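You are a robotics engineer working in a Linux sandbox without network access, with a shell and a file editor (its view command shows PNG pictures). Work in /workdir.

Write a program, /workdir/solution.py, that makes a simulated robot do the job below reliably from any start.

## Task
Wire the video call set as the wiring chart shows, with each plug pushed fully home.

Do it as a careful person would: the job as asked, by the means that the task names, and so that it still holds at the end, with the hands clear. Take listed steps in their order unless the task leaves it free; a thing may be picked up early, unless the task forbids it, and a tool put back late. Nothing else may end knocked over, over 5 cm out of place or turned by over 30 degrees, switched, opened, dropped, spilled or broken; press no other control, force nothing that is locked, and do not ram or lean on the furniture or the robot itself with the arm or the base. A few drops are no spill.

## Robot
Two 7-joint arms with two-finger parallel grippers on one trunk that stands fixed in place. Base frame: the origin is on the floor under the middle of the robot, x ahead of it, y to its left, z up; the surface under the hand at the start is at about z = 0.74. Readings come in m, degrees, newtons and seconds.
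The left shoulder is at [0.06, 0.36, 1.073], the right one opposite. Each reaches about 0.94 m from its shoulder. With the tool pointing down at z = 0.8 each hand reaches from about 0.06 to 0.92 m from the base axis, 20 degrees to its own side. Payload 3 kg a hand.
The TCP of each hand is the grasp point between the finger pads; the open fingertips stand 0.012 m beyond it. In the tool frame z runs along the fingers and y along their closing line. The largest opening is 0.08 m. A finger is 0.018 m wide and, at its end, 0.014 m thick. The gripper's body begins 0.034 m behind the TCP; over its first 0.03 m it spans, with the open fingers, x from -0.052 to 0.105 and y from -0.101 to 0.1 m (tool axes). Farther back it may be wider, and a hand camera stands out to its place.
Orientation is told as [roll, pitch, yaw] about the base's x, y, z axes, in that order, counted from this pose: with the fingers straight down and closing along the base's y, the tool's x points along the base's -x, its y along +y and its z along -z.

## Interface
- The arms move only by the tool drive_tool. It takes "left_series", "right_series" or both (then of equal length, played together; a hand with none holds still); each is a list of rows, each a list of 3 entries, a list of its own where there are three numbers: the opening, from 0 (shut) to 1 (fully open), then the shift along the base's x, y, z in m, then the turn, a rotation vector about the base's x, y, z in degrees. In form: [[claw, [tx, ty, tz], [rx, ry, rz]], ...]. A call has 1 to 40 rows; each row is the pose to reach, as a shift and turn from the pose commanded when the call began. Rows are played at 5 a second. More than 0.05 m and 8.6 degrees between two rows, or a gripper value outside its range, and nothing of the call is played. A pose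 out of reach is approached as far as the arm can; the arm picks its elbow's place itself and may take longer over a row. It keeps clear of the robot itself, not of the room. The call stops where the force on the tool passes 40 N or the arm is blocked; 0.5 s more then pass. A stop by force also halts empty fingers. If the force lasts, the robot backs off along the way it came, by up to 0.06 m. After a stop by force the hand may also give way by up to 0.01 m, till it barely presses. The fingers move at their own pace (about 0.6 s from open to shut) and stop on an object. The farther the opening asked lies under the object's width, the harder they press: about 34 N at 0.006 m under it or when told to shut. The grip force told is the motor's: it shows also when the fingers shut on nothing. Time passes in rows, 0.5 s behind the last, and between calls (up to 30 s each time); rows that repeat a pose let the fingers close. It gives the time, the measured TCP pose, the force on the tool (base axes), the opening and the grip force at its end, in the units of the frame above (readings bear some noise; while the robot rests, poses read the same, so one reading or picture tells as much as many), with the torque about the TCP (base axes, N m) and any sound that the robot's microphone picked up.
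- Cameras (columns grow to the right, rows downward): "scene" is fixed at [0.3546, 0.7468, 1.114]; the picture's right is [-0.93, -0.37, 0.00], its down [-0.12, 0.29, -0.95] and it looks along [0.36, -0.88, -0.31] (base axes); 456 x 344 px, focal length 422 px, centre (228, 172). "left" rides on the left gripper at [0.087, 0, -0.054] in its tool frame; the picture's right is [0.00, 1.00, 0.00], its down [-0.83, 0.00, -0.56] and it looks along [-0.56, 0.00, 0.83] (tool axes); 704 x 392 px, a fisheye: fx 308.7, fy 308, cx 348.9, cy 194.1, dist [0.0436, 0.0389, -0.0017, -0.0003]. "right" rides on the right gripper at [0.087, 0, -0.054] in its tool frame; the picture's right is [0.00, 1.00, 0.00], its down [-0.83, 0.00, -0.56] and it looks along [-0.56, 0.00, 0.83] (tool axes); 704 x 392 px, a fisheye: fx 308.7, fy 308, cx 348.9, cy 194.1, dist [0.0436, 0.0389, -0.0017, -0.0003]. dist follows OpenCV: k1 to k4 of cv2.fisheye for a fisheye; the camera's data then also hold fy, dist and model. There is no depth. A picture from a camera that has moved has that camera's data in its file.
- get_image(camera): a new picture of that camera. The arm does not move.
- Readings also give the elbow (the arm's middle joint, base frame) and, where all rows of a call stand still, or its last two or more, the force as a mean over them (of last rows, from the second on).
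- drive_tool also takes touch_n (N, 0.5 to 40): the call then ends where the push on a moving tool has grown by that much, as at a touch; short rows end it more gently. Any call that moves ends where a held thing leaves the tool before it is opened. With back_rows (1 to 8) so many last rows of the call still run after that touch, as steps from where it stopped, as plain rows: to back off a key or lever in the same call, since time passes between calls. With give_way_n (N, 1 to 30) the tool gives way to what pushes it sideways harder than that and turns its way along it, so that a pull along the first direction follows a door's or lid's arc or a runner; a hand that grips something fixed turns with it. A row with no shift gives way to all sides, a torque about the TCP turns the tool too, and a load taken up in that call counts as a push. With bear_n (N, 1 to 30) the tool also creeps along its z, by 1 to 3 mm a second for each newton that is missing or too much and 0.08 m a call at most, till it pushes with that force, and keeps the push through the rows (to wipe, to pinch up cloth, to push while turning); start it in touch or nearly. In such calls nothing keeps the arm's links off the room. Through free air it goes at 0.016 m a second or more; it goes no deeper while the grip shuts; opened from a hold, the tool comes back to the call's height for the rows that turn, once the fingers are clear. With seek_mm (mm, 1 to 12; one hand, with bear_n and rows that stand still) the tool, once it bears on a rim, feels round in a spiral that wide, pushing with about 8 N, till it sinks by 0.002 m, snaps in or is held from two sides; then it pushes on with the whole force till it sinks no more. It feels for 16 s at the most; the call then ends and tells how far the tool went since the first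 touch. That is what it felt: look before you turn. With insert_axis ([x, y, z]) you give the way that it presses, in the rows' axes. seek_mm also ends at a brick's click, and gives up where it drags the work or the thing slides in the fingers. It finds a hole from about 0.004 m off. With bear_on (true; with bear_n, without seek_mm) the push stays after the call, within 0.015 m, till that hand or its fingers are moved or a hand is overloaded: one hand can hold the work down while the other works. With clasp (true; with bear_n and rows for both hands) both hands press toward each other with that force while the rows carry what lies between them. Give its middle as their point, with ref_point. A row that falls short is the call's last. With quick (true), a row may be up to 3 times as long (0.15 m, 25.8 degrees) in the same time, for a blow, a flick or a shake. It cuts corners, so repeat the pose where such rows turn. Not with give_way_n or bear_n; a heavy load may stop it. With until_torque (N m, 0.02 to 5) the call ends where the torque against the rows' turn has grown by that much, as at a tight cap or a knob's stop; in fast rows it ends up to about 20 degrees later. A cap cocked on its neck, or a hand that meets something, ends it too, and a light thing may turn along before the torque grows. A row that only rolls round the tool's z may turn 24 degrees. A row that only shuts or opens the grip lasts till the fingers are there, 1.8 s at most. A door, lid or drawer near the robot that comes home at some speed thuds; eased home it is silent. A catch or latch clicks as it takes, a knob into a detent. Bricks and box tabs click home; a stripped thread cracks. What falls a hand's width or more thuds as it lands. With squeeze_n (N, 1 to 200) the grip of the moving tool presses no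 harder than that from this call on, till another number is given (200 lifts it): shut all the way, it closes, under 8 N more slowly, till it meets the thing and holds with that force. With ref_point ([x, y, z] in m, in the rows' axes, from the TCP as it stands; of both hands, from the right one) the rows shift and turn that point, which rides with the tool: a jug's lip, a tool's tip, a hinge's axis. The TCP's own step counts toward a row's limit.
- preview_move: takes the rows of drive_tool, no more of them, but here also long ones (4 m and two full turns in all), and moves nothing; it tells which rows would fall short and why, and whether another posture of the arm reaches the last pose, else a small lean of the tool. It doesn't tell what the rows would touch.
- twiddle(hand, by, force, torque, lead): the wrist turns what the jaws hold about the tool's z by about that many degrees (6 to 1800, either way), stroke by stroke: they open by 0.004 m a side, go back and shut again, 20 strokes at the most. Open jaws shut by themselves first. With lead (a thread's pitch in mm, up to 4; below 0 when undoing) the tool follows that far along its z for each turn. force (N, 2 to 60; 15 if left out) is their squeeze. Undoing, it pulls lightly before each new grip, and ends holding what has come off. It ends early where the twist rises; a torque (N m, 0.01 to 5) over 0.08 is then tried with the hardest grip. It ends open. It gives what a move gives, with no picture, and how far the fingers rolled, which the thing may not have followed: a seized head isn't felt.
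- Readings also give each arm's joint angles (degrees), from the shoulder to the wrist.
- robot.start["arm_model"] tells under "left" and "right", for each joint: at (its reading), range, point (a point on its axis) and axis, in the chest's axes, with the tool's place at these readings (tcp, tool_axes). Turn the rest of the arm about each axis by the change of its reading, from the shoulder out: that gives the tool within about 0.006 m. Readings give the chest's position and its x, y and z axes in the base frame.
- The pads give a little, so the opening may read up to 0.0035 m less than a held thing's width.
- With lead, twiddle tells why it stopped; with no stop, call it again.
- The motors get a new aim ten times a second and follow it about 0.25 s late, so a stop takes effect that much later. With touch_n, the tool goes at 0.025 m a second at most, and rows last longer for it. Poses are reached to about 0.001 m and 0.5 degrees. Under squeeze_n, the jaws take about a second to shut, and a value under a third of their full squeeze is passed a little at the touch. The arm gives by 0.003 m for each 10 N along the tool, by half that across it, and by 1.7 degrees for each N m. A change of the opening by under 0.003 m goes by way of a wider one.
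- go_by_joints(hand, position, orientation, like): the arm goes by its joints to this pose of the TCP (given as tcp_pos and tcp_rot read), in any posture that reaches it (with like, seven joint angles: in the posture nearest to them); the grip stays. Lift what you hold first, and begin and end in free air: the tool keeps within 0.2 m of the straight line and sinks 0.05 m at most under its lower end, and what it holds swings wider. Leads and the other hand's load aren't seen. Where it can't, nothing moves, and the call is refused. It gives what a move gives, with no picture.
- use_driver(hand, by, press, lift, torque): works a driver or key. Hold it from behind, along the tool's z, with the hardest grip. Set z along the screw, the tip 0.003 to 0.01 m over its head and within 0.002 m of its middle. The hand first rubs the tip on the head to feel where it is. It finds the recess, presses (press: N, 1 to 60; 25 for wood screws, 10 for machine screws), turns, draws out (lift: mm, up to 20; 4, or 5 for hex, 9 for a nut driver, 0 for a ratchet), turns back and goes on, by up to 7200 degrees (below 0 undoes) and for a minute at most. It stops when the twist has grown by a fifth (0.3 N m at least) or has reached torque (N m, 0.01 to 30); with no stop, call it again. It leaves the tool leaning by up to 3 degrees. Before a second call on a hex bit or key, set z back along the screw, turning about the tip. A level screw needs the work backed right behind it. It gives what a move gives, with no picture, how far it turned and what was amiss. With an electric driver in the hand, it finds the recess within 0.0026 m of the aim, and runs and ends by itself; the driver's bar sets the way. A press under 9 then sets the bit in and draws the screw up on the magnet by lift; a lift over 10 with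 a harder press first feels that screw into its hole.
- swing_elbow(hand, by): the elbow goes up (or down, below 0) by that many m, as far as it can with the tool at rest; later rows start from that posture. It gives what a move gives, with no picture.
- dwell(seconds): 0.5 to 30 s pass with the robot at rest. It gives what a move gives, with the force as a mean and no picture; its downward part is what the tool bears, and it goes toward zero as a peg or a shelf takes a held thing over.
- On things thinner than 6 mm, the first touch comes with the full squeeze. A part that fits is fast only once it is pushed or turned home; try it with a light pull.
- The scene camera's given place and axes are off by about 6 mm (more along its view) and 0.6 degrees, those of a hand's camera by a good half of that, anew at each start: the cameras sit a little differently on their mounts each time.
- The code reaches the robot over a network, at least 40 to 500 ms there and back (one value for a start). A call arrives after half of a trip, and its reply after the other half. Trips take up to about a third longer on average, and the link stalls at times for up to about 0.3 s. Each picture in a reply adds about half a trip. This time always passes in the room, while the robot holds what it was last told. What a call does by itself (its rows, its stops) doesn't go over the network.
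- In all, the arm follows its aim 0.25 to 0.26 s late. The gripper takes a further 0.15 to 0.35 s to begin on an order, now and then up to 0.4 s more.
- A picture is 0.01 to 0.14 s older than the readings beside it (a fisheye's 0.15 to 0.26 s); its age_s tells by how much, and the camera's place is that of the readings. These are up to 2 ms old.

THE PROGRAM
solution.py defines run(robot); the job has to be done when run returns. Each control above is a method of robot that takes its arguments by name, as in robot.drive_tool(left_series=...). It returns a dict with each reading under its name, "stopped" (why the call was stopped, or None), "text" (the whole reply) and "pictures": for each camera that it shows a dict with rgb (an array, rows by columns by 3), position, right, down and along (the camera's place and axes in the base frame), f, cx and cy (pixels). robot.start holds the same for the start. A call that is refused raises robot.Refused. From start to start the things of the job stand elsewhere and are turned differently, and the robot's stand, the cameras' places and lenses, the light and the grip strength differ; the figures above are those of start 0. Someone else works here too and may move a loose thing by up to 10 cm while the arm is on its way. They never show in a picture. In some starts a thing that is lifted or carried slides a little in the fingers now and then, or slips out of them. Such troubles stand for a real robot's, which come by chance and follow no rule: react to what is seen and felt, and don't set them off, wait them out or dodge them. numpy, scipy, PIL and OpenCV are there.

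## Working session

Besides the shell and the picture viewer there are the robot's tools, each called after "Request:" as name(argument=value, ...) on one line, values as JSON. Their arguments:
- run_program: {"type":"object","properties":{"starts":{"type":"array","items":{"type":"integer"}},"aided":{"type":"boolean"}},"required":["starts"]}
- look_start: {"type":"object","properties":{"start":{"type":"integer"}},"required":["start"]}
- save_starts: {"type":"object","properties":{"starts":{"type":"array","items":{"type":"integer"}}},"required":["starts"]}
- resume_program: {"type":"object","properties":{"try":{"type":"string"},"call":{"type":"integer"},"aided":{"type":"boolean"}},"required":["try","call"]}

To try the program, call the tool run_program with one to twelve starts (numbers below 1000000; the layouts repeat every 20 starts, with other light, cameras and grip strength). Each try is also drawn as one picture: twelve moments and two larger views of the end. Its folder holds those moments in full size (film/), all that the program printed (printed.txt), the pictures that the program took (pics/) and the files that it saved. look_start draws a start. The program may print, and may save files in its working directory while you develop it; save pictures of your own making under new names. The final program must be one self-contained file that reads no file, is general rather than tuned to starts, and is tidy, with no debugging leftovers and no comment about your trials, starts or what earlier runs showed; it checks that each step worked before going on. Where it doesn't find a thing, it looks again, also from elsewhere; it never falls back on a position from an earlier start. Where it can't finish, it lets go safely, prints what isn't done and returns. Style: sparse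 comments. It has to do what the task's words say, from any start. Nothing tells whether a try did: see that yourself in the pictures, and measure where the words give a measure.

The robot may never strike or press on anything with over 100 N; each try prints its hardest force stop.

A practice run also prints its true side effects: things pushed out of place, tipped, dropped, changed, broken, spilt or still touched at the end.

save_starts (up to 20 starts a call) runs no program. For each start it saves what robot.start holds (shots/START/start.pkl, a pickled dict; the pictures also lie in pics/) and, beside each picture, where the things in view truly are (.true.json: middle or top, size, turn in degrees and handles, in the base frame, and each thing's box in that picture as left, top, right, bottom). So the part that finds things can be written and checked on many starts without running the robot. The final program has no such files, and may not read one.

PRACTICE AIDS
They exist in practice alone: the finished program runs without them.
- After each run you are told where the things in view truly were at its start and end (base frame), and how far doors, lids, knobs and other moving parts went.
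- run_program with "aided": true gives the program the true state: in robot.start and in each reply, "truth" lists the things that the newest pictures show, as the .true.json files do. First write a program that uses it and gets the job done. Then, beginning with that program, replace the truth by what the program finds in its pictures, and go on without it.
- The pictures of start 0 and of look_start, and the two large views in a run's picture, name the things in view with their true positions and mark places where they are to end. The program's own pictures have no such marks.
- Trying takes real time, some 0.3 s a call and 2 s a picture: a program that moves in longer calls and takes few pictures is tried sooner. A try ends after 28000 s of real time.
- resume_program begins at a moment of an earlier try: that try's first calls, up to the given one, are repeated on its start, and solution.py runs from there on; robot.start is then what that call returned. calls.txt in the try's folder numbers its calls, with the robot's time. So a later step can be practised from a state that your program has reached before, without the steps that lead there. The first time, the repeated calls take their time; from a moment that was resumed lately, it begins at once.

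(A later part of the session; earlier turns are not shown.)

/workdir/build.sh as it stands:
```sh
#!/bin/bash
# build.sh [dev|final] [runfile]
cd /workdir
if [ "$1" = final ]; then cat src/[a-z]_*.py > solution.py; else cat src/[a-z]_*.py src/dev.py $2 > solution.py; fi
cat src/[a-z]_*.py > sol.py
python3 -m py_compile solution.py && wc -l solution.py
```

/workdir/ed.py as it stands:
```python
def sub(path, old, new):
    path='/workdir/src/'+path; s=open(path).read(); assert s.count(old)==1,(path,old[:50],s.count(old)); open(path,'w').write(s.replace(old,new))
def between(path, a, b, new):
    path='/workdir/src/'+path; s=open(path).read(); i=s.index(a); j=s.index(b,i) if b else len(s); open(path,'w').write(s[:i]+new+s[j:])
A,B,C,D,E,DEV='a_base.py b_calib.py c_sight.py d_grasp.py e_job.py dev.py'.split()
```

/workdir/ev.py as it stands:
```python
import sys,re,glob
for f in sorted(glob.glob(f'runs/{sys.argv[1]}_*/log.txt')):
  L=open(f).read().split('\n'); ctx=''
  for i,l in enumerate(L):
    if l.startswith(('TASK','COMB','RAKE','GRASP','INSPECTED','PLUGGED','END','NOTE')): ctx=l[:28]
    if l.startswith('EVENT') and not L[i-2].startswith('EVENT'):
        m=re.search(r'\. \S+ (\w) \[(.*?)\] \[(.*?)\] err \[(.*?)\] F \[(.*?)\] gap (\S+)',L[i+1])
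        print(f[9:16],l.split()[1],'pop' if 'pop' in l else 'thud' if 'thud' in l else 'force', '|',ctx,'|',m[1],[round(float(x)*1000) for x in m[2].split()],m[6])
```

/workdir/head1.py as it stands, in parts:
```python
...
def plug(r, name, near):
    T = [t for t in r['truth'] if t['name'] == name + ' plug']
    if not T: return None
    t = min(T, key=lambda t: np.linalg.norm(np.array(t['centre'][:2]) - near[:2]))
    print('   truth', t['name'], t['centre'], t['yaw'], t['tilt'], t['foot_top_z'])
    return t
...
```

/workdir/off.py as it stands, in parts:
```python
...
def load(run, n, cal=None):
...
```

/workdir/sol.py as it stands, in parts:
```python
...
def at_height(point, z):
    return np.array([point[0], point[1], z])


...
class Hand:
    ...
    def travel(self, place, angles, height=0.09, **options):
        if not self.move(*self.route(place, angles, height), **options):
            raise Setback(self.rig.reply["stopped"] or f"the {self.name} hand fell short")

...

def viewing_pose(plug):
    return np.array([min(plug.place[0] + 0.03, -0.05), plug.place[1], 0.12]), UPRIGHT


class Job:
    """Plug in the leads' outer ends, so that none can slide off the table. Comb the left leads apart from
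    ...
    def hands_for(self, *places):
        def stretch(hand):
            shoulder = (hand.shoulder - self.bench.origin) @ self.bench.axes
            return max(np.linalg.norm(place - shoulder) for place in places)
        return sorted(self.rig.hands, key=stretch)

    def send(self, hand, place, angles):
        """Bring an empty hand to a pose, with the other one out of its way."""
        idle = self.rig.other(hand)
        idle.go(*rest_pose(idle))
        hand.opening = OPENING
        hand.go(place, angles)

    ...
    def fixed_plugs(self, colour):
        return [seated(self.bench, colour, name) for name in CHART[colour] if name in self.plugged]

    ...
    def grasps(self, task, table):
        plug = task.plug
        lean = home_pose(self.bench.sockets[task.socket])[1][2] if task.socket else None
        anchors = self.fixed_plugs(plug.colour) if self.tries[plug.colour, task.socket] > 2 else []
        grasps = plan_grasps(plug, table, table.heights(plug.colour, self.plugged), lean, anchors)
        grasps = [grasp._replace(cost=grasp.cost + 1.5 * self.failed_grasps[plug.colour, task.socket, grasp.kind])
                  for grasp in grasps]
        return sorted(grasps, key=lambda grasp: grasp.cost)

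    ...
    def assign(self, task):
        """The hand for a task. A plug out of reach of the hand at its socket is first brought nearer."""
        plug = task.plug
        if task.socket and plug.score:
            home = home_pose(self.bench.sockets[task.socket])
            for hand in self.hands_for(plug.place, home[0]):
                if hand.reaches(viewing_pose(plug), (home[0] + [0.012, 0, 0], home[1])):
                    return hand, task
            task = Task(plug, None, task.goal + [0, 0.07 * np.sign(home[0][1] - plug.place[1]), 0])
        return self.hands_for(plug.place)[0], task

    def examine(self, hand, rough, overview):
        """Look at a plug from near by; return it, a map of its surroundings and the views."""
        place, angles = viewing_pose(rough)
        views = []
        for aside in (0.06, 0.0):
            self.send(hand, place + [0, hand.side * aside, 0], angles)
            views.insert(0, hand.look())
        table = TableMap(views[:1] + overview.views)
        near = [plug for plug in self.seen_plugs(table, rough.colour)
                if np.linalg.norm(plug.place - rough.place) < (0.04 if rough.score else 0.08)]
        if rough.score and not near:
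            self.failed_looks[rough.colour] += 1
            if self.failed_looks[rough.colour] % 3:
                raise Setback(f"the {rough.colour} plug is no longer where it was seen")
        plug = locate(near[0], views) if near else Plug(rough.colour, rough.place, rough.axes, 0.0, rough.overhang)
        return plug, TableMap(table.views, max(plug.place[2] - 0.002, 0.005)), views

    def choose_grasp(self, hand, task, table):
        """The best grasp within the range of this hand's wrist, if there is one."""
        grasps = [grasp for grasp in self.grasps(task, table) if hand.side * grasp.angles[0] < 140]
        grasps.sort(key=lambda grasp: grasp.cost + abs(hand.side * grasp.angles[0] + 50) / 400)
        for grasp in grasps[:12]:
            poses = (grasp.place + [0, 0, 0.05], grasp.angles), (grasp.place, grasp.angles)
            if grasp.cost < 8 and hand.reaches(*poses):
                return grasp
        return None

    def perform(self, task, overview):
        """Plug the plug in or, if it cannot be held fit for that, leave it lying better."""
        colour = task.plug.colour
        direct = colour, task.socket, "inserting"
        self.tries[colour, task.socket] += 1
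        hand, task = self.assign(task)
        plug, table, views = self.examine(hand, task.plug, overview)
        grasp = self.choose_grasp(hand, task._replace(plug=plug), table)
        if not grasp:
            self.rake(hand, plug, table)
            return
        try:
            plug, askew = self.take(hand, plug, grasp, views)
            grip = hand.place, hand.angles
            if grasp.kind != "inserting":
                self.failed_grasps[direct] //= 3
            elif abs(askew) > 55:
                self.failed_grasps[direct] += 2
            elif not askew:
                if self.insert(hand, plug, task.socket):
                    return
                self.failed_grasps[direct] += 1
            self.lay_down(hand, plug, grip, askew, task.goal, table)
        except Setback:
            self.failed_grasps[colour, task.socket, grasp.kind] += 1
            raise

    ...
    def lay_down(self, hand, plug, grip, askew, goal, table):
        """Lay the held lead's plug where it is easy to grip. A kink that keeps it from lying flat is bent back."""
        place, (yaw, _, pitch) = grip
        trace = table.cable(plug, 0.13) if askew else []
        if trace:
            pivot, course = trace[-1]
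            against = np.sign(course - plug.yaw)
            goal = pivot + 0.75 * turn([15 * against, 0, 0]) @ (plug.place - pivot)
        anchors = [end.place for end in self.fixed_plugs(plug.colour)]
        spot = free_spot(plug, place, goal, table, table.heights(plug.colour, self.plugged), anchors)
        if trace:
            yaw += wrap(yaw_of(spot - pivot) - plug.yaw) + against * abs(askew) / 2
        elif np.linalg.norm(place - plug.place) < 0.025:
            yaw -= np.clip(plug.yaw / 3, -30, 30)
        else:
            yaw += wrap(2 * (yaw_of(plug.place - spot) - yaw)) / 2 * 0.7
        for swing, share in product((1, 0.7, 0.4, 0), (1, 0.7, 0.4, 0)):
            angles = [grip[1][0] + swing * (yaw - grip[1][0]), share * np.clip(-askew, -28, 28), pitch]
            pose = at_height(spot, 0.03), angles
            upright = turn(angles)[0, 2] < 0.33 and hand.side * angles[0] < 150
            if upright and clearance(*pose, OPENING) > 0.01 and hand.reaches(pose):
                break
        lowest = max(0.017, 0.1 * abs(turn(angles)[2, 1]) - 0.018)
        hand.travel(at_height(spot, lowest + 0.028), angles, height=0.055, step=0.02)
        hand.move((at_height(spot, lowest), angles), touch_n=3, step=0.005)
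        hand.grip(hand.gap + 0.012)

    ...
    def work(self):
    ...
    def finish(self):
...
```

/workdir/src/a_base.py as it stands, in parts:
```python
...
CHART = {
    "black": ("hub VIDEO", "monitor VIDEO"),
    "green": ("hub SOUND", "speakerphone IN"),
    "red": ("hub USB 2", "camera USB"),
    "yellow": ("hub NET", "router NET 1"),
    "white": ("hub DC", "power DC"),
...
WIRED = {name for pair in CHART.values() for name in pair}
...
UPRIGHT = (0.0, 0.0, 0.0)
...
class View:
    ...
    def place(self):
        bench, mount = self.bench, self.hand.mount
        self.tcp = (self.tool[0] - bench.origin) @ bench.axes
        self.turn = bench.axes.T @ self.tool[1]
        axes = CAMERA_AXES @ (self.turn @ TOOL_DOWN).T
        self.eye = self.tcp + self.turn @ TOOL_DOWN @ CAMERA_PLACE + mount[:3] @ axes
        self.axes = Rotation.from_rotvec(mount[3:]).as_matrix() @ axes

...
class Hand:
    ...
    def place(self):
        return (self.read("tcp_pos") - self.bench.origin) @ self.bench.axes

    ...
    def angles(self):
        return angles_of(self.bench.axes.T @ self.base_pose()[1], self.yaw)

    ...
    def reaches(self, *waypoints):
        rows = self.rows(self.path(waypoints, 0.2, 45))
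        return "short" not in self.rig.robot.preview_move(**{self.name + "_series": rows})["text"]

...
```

View /workdir/v/a.png

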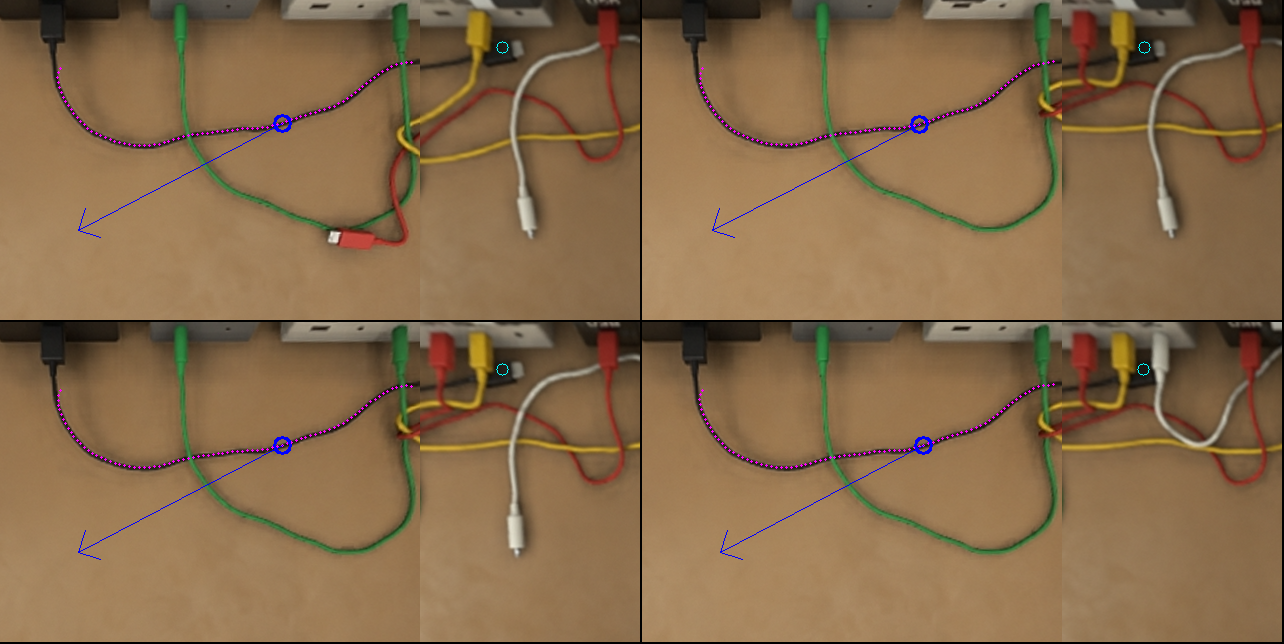

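```bash
cd /workdir
cat > r1.py <<'E'

def _go(robot):
    import json
    robot.start['arm_model'] = _pickle.load(open('/workdir/shots/0/start.pkl', 'rb'))['arm_model']
    job = Job(robot)
    for h, j in zip(job.rig.hands, ([9.1, 11.8, 6.5, 113.1, -1.6, 55.2, 16.4], [6.2, -0.2, 4.5, 128.8, 0.0, 51.4, 10.7])): h.easy_posture = j
    job.bench.origin = np.r_[json.load(open('/workdir/origins.json'))['2'], .74]
    globals()['find_devices'] = lambda rig: None
    job.plugged = {o for _, o in CHART.values()} if robot.start['time_s'] < 400 else WIRED - {'hub VIDEO'}
    if robot.start['time_s'] > 400: job.combings = 3; job.tries['black', 'hub VIDEO'] = 2
    job.work(); job.finish()
_run = _go
E
./build.sh dev r1.py; awk '$2>333 && $2<342 || $2>1186 && $2<1193' runs/029_start102/calls.txt
```

```text
1464 solution.py
182 333.5 s drive_tool
183 336.0 s drive_tool
184 337.0 s swing_elbow
185 338.0 s swing_elbow
186 338.9 s swing_elbow
187 339.1 s get_image
188 339.4 s get_image
693 1186.2 s drive_tool
694 1187.3 s drive_tool
695 1190.4 s drive_tool
696 1190.6 s get_image
697 1190.8 s get_image
698 1192.6 s preview_move
699 1192.8 s preview_move
```

Request:
resume_program(try="029_start102", call=183)

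```text
start 102: the program ran to its end; ended at 416 s after 54 calls; force stops 0; side effects: none; picture: runs/030_start102/film.png
truly, at the start (base frame, m): black lead middle [0.733, 0.067, 0.743]; black plug middle [0.727, -0.194, 0.746], turned 179.0 degrees; black plug middle [0.738, 0.329, 0.746], turned -1.0 degrees; green lead middle [0.689, 0.197, 0.743]; green plug middle [0.641, -0.062, 0.746], turned 169.0 degrees; green plug middle [0.738, 0.456, 0.746], turned -11.0 degrees; red lead middle [0.684, -0.14, 0.743]; red plug middle [0.699, 0.121, 0.746], turned -3.0 degrees; red plug middle [0.669, -0.401, 0.746], turned 177.0 degrees; yellow lead middle [0.616, -0.107, 0.743]; yellow plug middle [0.598, 0.155, 0.746], turned 4.0 degrees; yellow plug middle [0.634, -0.37, 0.746], turned -176.0 degrees; white lead middle [0.522, 0.003, 0.743]; white plug middle [0.531, 0.265, 0.746], turned -2.0 degrees; white plug middle [0.513, -0.259, 0.746], turned 178.0 degrees
truly, at the end (base frame, m): black lead middle [0.711, 0.178, 0.748]; black plug middle [0.732, -0.078, 0.746], turned 179.0 degrees; black plug middle [0.78, 0.365, 0.767], turned -90.0 degrees; green lead middle [0.637, 0.096, 0.747]; green plug middle [0.646, -0.15, 0.746], turned -170.0 degrees; green plug middle [0.783, 0.247, 0.766], turned -90.0 degrees; red lead middle [0.703, -0.104, 0.748]; red plug middle [0.699, 0.121, 0.746], turned -4.0 degrees; red plug middle [0.78, -0.185, 0.766], turned -90.0 degrees; yellow lead middle [0.63, -0.1, 0.748]; yellow plug middle [0.574, 0.152, 0.746], turned 7.0 degrees; yellow plug middle [0.783, -0.269, 0.766], turned -90.0 degrees; white lead middle [0.647, -0.219, 0.751]; white plug middle [0.53, 0.009, 0.747], turned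 34.0 degrees; white plug middle [0.781, -0.395, 0.766], turned -90.0 degrees
CRASH Setback('the sockets could not be measured')
```

Request:
resume_program(try="029_start102", call=695)

```text
start 102: the program ran to its end; ended at 1203 s after 7 calls; force stops 1, the hardest at 40 N; side effects: none; picture: runs/031_start102/film.png
truly, at the start (base frame, m): black lead middle [0.733, 0.067, 0.743]; black plug middle [0.727, -0.194, 0.746], turned 179.0 degrees; black plug middle [0.738, 0.329, 0.746], turned -1.0 degrees; green lead middle [0.689, 0.197, 0.743]; green plug middle [0.641, -0.062, 0.746], turned 169.0 degrees; green plug middle [0.738, 0.456, 0.746], turned -11.0 degrees; red lead middle [0.684, -0.14, 0.743]; red plug middle [0.699, 0.121, 0.746], turned -3.0 degrees; red plug middle [0.669, -0.401, 0.746], turned 177.0 degrees; yellow lead middle [0.616, -0.107, 0.743]; yellow plug middle [0.598, 0.155, 0.746], turned 4.0 degrees; yellow plug middle [0.634, -0.37, 0.746], turned -176.0 degrees; white lead middle [0.522, 0.003, 0.743]; white plug middle [0.531, 0.265, 0.746], turned -2.0 degrees; white plug middle [0.513, -0.259, 0.746], turned 178.0 degrees
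truly, at the end (base frame, m): black lead middle [0.71, 0.179, 0.748]; black plug middle [0.769, -0.067, 0.746], turned -170.0 degrees; black plug middle [0.78, 0.365, 0.767], turned -90.0 degrees; green lead middle [0.655, 0.119, 0.749]; green plug middle [0.783, 0.043, 0.766], turned -89.0 degrees; green plug middle [0.783, 0.247, 0.766], turned -90.0 degrees; red lead middle [0.713, -0.085, 0.751]; red plug middle [0.78, -0.028, 0.766], turned -91.0 degrees; red plug middle [0.78, -0.185, 0.766], turned -90.0 degrees; yellow lead middle [0.711, -0.097, 0.755]; yellow plug middle [0.782, -0.064, 0.765], turned -90.0 degrees; yellow plug middle [0.782, -0.269, 0.766], turned -90.0 degrees; white lead middle [0.74, -0.24, 0.75]; white plug middle [0.78, -0.099, 0.765], turned -93.0 degrees; white plug middle [0.781, -0.395, 0.766], turned -90.0 degrees; wiring chart middle [1.052, -0.044, 0.896], turned -87.0 degrees
CRASH Setback("the hub's sockets were not found")
```

```bash
cd /workdir && grep -E "adjust|view" runs/030_start102/log.txt | tail -7 | cut -c1-260
cat > r1.py <<'E'

def _go(robot):
    robot.start['arm_model'] = _pickle.load(open('/workdir/shots/0/start.pkl', 'rb'))['arm_model']
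    job = Job(robot)
    for h, j in zip(job.rig.hands, ([9.1, 11.8, 6.5, 113.1, -1.6, 55.2, 16.4], [6.2, -0.2, 4.5, 128.8, 0.0, 51.4, 10.7])): h.easy_posture = j
    for k in range(20, 25):
        d = _pickle.load(open(f'/workdir/runs/030_start102/view{k:03d}.pkl', 'rb'))
        job.bench.__dict__.update(d['bench']); getattr(job.rig, d['name']).mount = d['mount']
    globals()['calibrate'] = lambda rig: None
    job.plugged = {o for _, o in CHART.values()} if robot.start['time_s'] < 400 else WIRED - {'hub VIDEO'}
    if robot.start['time_s'] > 400: job.combings = 3; job.tries['black', 'hub VIDEO'] = 2
    job.work(); job.finish()
_run = _go
E
./build.sh dev r1.py
```

```text
  . view 20 left
  . view 21 left
  . view 22 right
  . view 23 right
  . view 24 right
adjust 0.179 [0.798  0.008  0.7394] -0.057 mounts [-0.0017  0.0004  0.0061  0.0006  0.0006 -0.0023] [-0.0004  0.0007  0.0006  0.0059 -0.0014 -0.001 ] counts [0, 0, 9, 11, 11, 13, 13, 14, 11, 13, 0, 0, 7, 0] maxshift 0.0002
adjust 0.197 [0.798  0.008  0.7395] -0.048 mounts [-0.0017  0.0006  0.006  -0.0001  0.0007 -0.0025] [-0.0005  0.0009  0.0005  0.0054 -0.0018 -0.0009] counts [0, 0, 9, 11, 11, 13, 13, 14, 11, 13, 0, 0, 7, 0] maxshift 0.0002
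1465 solution.py
```

Request:
resume_program(try="029_start102", call=183)

```text
start 102: the program ran to its end; ended at 1007 s after 290 calls; force stops 1, the hardest at 40 N; side effects: none; picture: runs/032_start102/film.png
truly, at the start (base frame, m): black lead middle [0.733, 0.067, 0.743]; black plug middle [0.727, -0.194, 0.746], turned 179.0 degrees; black plug middle [0.738, 0.329, 0.746], turned -1.0 degrees; green lead middle [0.689, 0.197, 0.743]; green plug middle [0.641, -0.062, 0.746], turned 169.0 degrees; green plug middle [0.738, 0.456, 0.746], turned -11.0 degrees; red lead middle [0.684, -0.14, 0.743]; red plug middle [0.699, 0.121, 0.746], turned -3.0 degrees; red plug middle [0.669, -0.401, 0.746], turned 177.0 degrees; yellow lead middle [0.616, -0.107, 0.743]; yellow plug middle [0.598, 0.155, 0.746], turned 4.0 degrees; yellow plug middle [0.634, -0.37, 0.746], turned -176.0 degrees; white lead middle [0.522, 0.003, 0.743]; white plug middle [0.531, 0.265, 0.746], turned -2.0 degrees; white plug middle [0.513, -0.259, 0.746], turned 178.0 degrees
truly, at the end (base frame, m): black lead middle [0.653, 0.233, 0.751]; black plug middle [0.78, 0.118, 0.766], turned -90.0 degrees; black plug middle [0.78, 0.365, 0.766], turned -90.0 degrees; green lead middle [0.648, 0.146, 0.752]; green plug middle [0.783, 0.044, 0.766], turned -90.0 degrees; green plug middle [0.783, 0.247, 0.766], turned -90.0 degrees; red lead middle [0.662, -0.134, 0.754]; red plug middle [0.781, -0.028, 0.766], turned -90.0 degrees; red plug middle [0.78, -0.185, 0.766], turned -89.0 degrees; yellow lead middle [0.65, -0.167, 0.752]; yellow plug middle [0.782, -0.064, 0.766], turned -90.0 degrees; yellow plug middle [0.782, -0.269, 0.766], turned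 -90.0 degrees; white lead middle [0.661, -0.247, 0.751]; white plug middle [0.781, -0.1, 0.767], turned -90.0 degrees; white plug middle [0.781, -0.395, 0.766], turned -90.0 degrees
All five leads are wired as the chart shows.
```

Request:
resume_program(try="029_start102", call=695)

```text
start 102: the program ran to its end; ended at 1875 s after 354 calls; force stops 0; side effects: none; picture: runs/033_start102/film.png
truly, at the start (base frame, m): black lead middle [0.733, 0.067, 0.743]; black plug middle [0.727, -0.194, 0.746], turned 179.0 degrees; black plug middle [0.738, 0.329, 0.746], turned -1.0 degrees; green lead middle [0.689, 0.197, 0.743]; green plug middle [0.641, -0.062, 0.746], turned 169.0 degrees; green plug middle [0.738, 0.456, 0.746], turned -11.0 degrees; red lead middle [0.684, -0.14, 0.743]; red plug middle [0.699, 0.121, 0.746], turned -3.0 degrees; red plug middle [0.669, -0.401, 0.746], turned 177.0 degrees; yellow lead middle [0.616, -0.107, 0.743]; yellow plug middle [0.598, 0.155, 0.746], turned 4.0 degrees; yellow plug middle [0.634, -0.37, 0.746], turned -176.0 degrees; white lead middle [0.522, 0.003, 0.743]; white plug middle [0.531, 0.265, 0.746], turned -2.0 degrees; white plug middle [0.513, -0.259, 0.746], turned 178.0 degrees
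truly, at the end (base frame, m): black lead middle [0.71, 0.18, 0.748]; black plug middle [0.769, -0.067, 0.746], turned -168.0 degrees; black plug middle [0.78, 0.365, 0.767], turned -90.0 degrees; green lead middle [0.655, 0.12, 0.749]; green plug middle [0.783, 0.044, 0.766], turned -90.0 degrees; green plug middle [0.783, 0.247, 0.766], turned -90.0 degrees; red lead middle [0.713, -0.085, 0.751]; red plug middle [0.78, -0.028, 0.766], turned -90.0 degrees; red plug middle [0.78, -0.185, 0.766], turned -90.0 degrees; yellow lead middle [0.713, -0.097, 0.755]; yellow plug middle [0.782, -0.064, 0.766], turned -90.0 degrees; yellow plug middle [0.782, -0.269, 0.766], turned -90.0 degrees; white lead middle [0.741, -0.242, 0.752]; white plug middle [0.78, -0.1, 0.767], turned -90.0 degrees; white plug middle [0.781, -0.395, 0.767], turned -90.0 degrees
Not done: black lead at hub VIDEO
```

```bash
cd /workdir && grep -v "^  \. [0-9]" runs/033_start102/log.txt | cut -c1-200 | head -50; echo; python3 ev.py 032; grep -B3 -A2 -E "^EVENT [0-9.]+ None" runs/032_start102/log.txt | sed -E 's/ J \[[^]]*\]//' | cut -c1-250
```

```text
  . elbow left [-1. 27.  8. 87. -1. 87.  7.] [0.278  0.3512 1.3177] [-0.1297  0.2818  0.2792]
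  . elbow right [ 8. 27. -1. 86.  3. 87.  7.] [ 0.2746 -0.3299  1.3187] [-0.1299 -0.2795  0.2797]
  . view 1 left
  . view 2 right
TASK t=1192.0 real=7 view 2 hub VIDEO black [-0.025 -0.08   0.006] yaw 180 pitch 0.0 sc 0.81
  . reaches False
  . reaches False
RELAY
  . view 3 right
  . view 4 right
  fit [4, 3] black [-0.0184 -0.0871  0.007 ] yaw -11 pitch 0.6 sc 0.28 moved [ 5.1 -2.6  1. ] [-11.   -0.    0.6] 
  fit [4, 3] black [-0.0234 -0.0888  0.0176] yaw -8 pitch 0.4 sc 0.23 moved [ 8.2 -4.5 -0.4] [-7.7 -1.   0.4] 
  fit [4, 3] black [-0.0321 -0.0895  0.0253] yaw -2 pitch 1.9 sc 0.15 moved [ 7.5 -5.5 -4.7] [-1.6 -4.5  1.9] 
  fit [4, 3] black [-0.0358 -0.0899  0.033 ] yaw -2 pitch 5.6 sc 0.09 moved [12.  -6.1 -9. ] [-1.3 -5.7  5.6] 
  fit [4, 3] black [-0.0387 -0.0903  0.0395] yaw 0 pitch -1.2 sc 0.01 moved [ 19.8  -6.9 -18.5] [ 0.2 -8.1 -1.2] 
RAKE right
END 9
  . elbow left [-0. 27.  8. 87. -1. 87.  8.] [0.274  0.3502 1.3177] [-0.1313  0.2796  0.2788]
  . elbow right [ 8. 26. -1. 87.  3. 87.  7.] [ 0.2731 -0.331   1.3211] [-0.1311 -0.2791  0.2805]
  . view 5 left
  . view 6 right
TASK t=1210.5 real=31 view 6 hub VIDEO black [-0.025 -0.08   0.006] yaw 0 pitch 0.0 sc 0.82
  . reaches False
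  . reaches False
RELAY
  . view 7 right
  . view 8 right
  fit [8, 7] black [-0.0159 -0.0867  0.0076] yaw -6 pitch -6.5 sc 0.30 moved [ 7.6 -2.2  1.6] [-6.2 -1.  -6.5] 
  fit [8, 7] black [-0.0215 -0.0882  0.0148] yaw -16 pitch -1.1 sc 0.28 moved [10.2 -3.9 -3.2] [-16.2   4.7  -1.1] 
  fit [8, 7] black [-0.03   -0.0894  0.0226] yaw -3 pitch 3.4 sc 0.18 moved [ 9.9 -5.3 -7.4] [-2.4 -5.2  3.4] 
  fit [8, 7] black [-0.0345 -0.0902  0.0314] yaw -6 pitch 3.5 sc 0.12 moved [ 13.6  -6.3 -10.6] [-5.5 -1.   3.5] 
  fit [8, 7] black [-0.0375 -0.091   0.0399] yaw -8 pitch 7.6 sc 0.03 moved [ 21.5  -7.4 -18.1] [-8.5  2.6  7.6] 
RAKE right
END 9
  . elbow left [-0. 26.  8. 87. -1. 86.  8.] [0.2738 0.3509 1.3181] [-0.1302  0.2802  0.2792]
  . elbow right [ 8. 26. -1. 88.  3. 86.  6.] [ 0.2705 -0.3325  1.3223] [-0.1332 -0.2796  0.2797]
  . view 9 left
  . view 10 right
TASK t=1230.2 real=56 view 10 hub VIDEO black [-0.0235 -0.08    0.006 ] yaw 0 pitch 0.0 sc 0.81
  . reaches False
  . reaches False
RELAY
  . view 11 right
  . view 12 right
  fit [12, 11] black [-0.0189 -0.0855  0.0065] yaw -2 pitch 3.0 sc 0.24 moved [ 4.6 -1.   0.5] [-1.4 -4.5  3. ] 
  fit [12, 11] black [-0.0262 -0.0886  0.0167] yaw -9 pitch 10.2 sc 0.22 moved [ 5.2 -4.4 -1.3] [-8.7 -0.  10.2] 
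  fit [12, 11] black [-0.0288 -0.0893  0.0235] yaw -5 pitch 7.5 sc 0.16 moved [10.6 -5.3 -6.5] [-4.2 -4.7  7.5] 
  fit [12, 11] black [-0.0305 -0.0893  0.0322] yaw -1 pitch 2.0 sc 0.08 moved [16.8 -5.7 -9.8] [-0.5 -5.7  2. ] 
  fit [12, 11] black [-0.0402 -0.0909  0.039 ] yaw -6 pitch 11.3 sc 0.00 moved [ 17.6  -7.6 -19. ] [-5.2 -3.7 11.3] 
RAKE right

start10 361.3 force | COMB t=340.0 view 2 ['left', | l [-161, 283, 13] 0.0019
  . 351.7 r [-0.0374 -0.1491  0.0165] [ -0.3   0.1 -11.7] err [ 2.6 -1.1  1.2] F [0.3, -0.9, -1.1] gap 0.0014 {'touch_n': 3}   
  . 356.8 l [-0.1626  0.2131  0.0142] [-0.2  0.1 -0.1] err [0.9 2.1 0.5] F [0.4, -0.3, 0.2] gap 0.002 {'touch_n': 7}   
  . 356.8 r [-0.1423 -0.1639  0.0142] [ 0.2  0.1 -3. ] err [ 1.2 -2.2  0.2] F [0.5, 0.4, -0.7] gap 0.0015 {'touch_n': 7}   
EVENT 361.3 None stopped in row 19 (left hand): the force on the tool passed its limit at 40 N (the readings are from after the
  . 361.3 l [-0.1609  0.283   0.013 ] [ 0.2  0.1 -0.1] err [-13.7 -18.9  -0.7] F [0.4, -0.9, -0.4] gap 0.0019 {'touch_n': 7} NOTOK stopped in row 19 (left hand): the force on the tool passed its limit at 40 N (the readings are from after the 
EVENT 361.3 None stopped in row 19 (left hand): the force on the tool passed its limit at 40 N (the readings are from after the
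  . 361.3 r [-0.1661 -0.218   0.0131] [ 0.1 -0.1  0. ] err [-9.1 22.1 -0.6] F [0.2, 0.1, -0.6] gap 0.0015 {'touch_n': 7} NOTOK stopped in row 19 (left hand): the force on the tool passed its limit at 40 N (the readings are from after the 
  . 363.2 l [-0.154   0.2279  0.026 ] [ 0.2  0.1 -0.1] err [-1.  -0.1  1. ] F [0.5, 0.4, 0.0] gap 0.002    
```

```bash
cd /workdir && python3 - <<'E'
from ed import *
sub(E,'''        anchors = self.fixed_plugs(plug.colour) if self.tries[plug.colour, task.socket] > 2 else []
''','''        stubborn = any(self.tries[plug.colour, name] > 2 for name in set(CHART[plug.colour]) - self.plugged)
        anchors = self.fixed_plugs(plug.colour) if stubborn else []
''')
sub(E,'''    def choose_grasp(self, hand, task, table):
        """The best grasp within the range of this hand's wrist, if there is one."""
        grasps = [grasp for grasp in self.grasps(task, table) if hand.side * grasp.angles[0] < 140]
''','''    def choose_grasp(self, hand, grasps):
        """The best grasp within the range of this hand's wrist, if there is one."""
        grasps = [grasp for grasp in grasps if hand.side * grasp.angles[0] < 140]
''')
sub(E,'''        grasp = self.choose_grasp(hand, task._replace(plug=plug), table)
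''','''        grasps = self.grasps(task._replace(plug=plug), table)
        if grasps and np.linalg.norm(grasps[0].place - plug.place) > 0.15:
            hand = self.hands_for(grasps[0].place)[0]
            self.send(hand, *viewing_pose(grasps[0].place))
        grasp = self.choose_grasp(hand, grasps)
''')
sub(E,'''def viewing_pose(plug):
    return np.array([min(plug.place[0] + 0.03, -0.05), plug.place[1], 0.12]), UPRIGHT''','''def viewing_pose(place):
    return np.array([min(place[0] + 0.03, -0.05), place[1], 0.12]), UPRIGHT''')
sub(E,'hand.reaches(viewing_pose(plug),','hand.reaches(viewing_pose(plug.place),')
sub(E,'viewing_pose(rough)','viewing_pose(rough.place)')
E
./build.sh dev && python3 mock.py 8; grep -c CRASH /tmp/mock/log.txt; ./build.sh dev r1.py
```

```text
1457 solution.py
All five leads are wired as the chart shows.
0
1470 solution.py
```

Request:
resume_program(try="029_start102", call=695)

```text
start 102: the program ran to its end; ended at 1819 s after 285 calls; force stops 1, the hardest at 50 N; side effects: none; picture: runs/034_start102/film.png
truly, at the start (base frame, m): black lead middle [0.733, 0.067, 0.743]; black plug middle [0.727, -0.194, 0.746], turned 179.0 degrees; black plug middle [0.738, 0.329, 0.746], turned -1.0 degrees; green lead middle [0.689, 0.197, 0.743]; green plug middle [0.641, -0.062, 0.746], turned 169.0 degrees; green plug middle [0.738, 0.456, 0.746], turned -11.0 degrees; red lead middle [0.684, -0.14, 0.743]; red plug middle [0.699, 0.121, 0.746], turned -3.0 degrees; red plug middle [0.669, -0.401, 0.746], turned 177.0 degrees; yellow lead middle [0.616, -0.107, 0.743]; yellow plug middle [0.598, 0.155, 0.746], turned 4.0 degrees; yellow plug middle [0.634, -0.37, 0.746], turned -176.0 degrees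; white lead middle [0.522, 0.003, 0.743]; white plug middle [0.531, 0.265, 0.746], turned -2.0 degrees; white plug middle [0.513, -0.259, 0.746], turned 178.0 degrees
truly, at the end (base frame, m): black lead middle [0.655, 0.253, 0.75]; black plug middle [0.78, 0.118, 0.766], turned -90.0 degrees; black plug middle [0.78, 0.365, 0.766], turned -90.0 degrees; green lead middle [0.653, 0.143, 0.751]; green plug middle [0.783, 0.044, 0.766], turned -89.0 degrees; green plug middle [0.783, 0.247, 0.766], turned -90.0 degrees; red lead middle [0.717, -0.079, 0.752]; red plug middle [0.781, -0.028, 0.766], turned -90.0 degrees; red plug middle [0.78, -0.185, 0.766], turned -90.0 degrees; yellow lead middle [0.716, -0.094, 0.756]; yellow plug middle [0.782, -0.064, 0.766], turned -90.0 degrees; yellow plug middle [0.782, -0.269, 0.766], turned -91.0 degrees; white lead middle [0.741, -0.243, 0.751]; white plug middle [0.781, -0.1, 0.766], turned -91.0 degrees; white plug middle [0.781, -0.395, 0.766], turned -90.0 degrees
All five leads are wired as the chart shows.
```

```bash
cd /workdir && grep -v "^  " runs/034_start102/log.txt | cut -c1-150 | head -60; grep -B3 -A2 -E "^EVENT [0-9.]+ None" runs/034_start102/log.txt | sed -E 's/ J \[[^]]*\]//' | cut -c1-250
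```

```text
TASK t=1192.0 real=12 view 2 hub VIDEO black [-0.0235 -0.0815  0.006 ] yaw 0 pitch 0.0 sc 0.82
RELAY
GRASP left cable cost 5.84 [-0.103   0.1282  0.0128] [-72.   0.   0.]
EVENT 1225.1 pop stopped in row 16 (left hand): the force on the tool passed its limit at 50 N (the readings are from after the
SETBACK stopped in row 16 (left hand): the force on the tool passed its limit at 50 N (the readings are from after the stop); the commanded pose is no
INSPECTED power DC True 9
INSPECTED router NET 1 True 9
INSPECTED camera USB True 9
INSPECTED hub DC True 9
INSPECTED hub NET True 9
INSPECTED hub USB 2 True 9
INSPECTED hub SOUND True 9
INSPECTED speakerphone IN False 8
INSPECTED monitor VIDEO True 8
TASK t=1275.1 real=185 view 15 speakerphone IN green [-0.1675  0.3955  0.006 ] yaw 60 pitch 0.0 sc 0.91
GRASP left body cost 2.86 [-0.1657  0.3981  0.0164] [58.  0.  0.]
SETBACK the fingers met something beside the green lead
TASK t=1301.8 real=236 view 20 speakerphone IN green [-0.163  0.394  0.006] yaw 53 pitch 0.0 sc 0.94
GRASP left body cost 4.36 [-0.1621  0.3931  0.0164] [54.  0.  0.]
SETBACK the fingers met something beside the green lead
TASK t=1329.6 real=292 view 25 speakerphone IN green [-0.1585  0.3895  0.006 ] yaw 53 pitch 0.0 sc 0.97
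GRASP left cable cost 4.71 [-0.2351  0.2931  0.0128] [63.  0.  0.]
SETBACK the fingers met something beside the green lead
TASK t=1355.0 real=332 view 29 speakerphone IN green [-0.1585  0.3895  0.006 ] yaw 53 pitch 0.0 sc 0.97
GRASP left body cost 5.90 [-0.1601  0.3863  0.0164] [51.  0.  0.]
END 8
TASK t=1390.7 real=409 view 34 speakerphone IN green [-0.1435  0.256   0.006 ] yaw 30 pitch 0.0 sc 0.96
GRASP left inserting cost 0.40 [-0.1456  0.2556  0.0144] [ 27.   0. -12.]
PLUGGED speakerphone IN
END 9
TASK t=1433.0 real=500 view 39 hub VIDEO black [-0.0865  0.0865  0.006 ] yaw -38 pitch 0.0 sc 0.95
GRASP left inserting cost 0.40 [-0.0882  0.0889  0.0144] [-40.   0. -12.]
PLUGGED hub VIDEO
END 10
PUSH power DC True [-1.7  0.2  1.1] None
INSPECTED power DC True 10
PUSH router NET 1 True [-2.8  0.   0.9] None
INSPECTED router NET 1 True 10
PUSH camera USB True [-1.1  0.  -0.1] None
INSPECTED camera USB True 10
PUSH hub DC True [-2.  -0.2  1.3] None
INSPECTED hub DC True 10
PUSH hub NET True [-2.6  0.4 -0.4] None
INSPECTED hub NET True 10
PUSH hub USB 2 True [-2.6  0.  -0.3] None
INSPECTED hub USB 2 True 10
PUSH hub SOUND True [-1.5  0.5  2.2] None
INSPECTED hub SOUND True 10
PUSH hub VIDEO True [-2.5  0.3 -0.4] None
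INSPECTED hub VIDEO True 10
PUSH speakerphone IN True [-1.5 -0.2 -1.1] None
INSPECTED speakerphone IN True 10
PUSH monitor VIDEO True [-0.8  0.  -0.1] None
INSPECTED monitor VIDEO True 10
```

```bash
cd /workdir && python3 - <<'E'
from ed import *
sub(E,"hand.travel(at_height(spot, lowest + 0.028), angles, height=0.055, step=0.02)","hand.travel(at_height(spot, lowest + 0.028), angles, height=0.055, step=0.02, touch_n=15)")
E
./build.sh dev && python3 mock.py 8; grep -c CRASH /tmp/mock/log.txt; cp -r src src_v8; cp sol.py sol_v8.py
```

```text
1457 solution.py
All five leads are wired as the chart shows.
0
```

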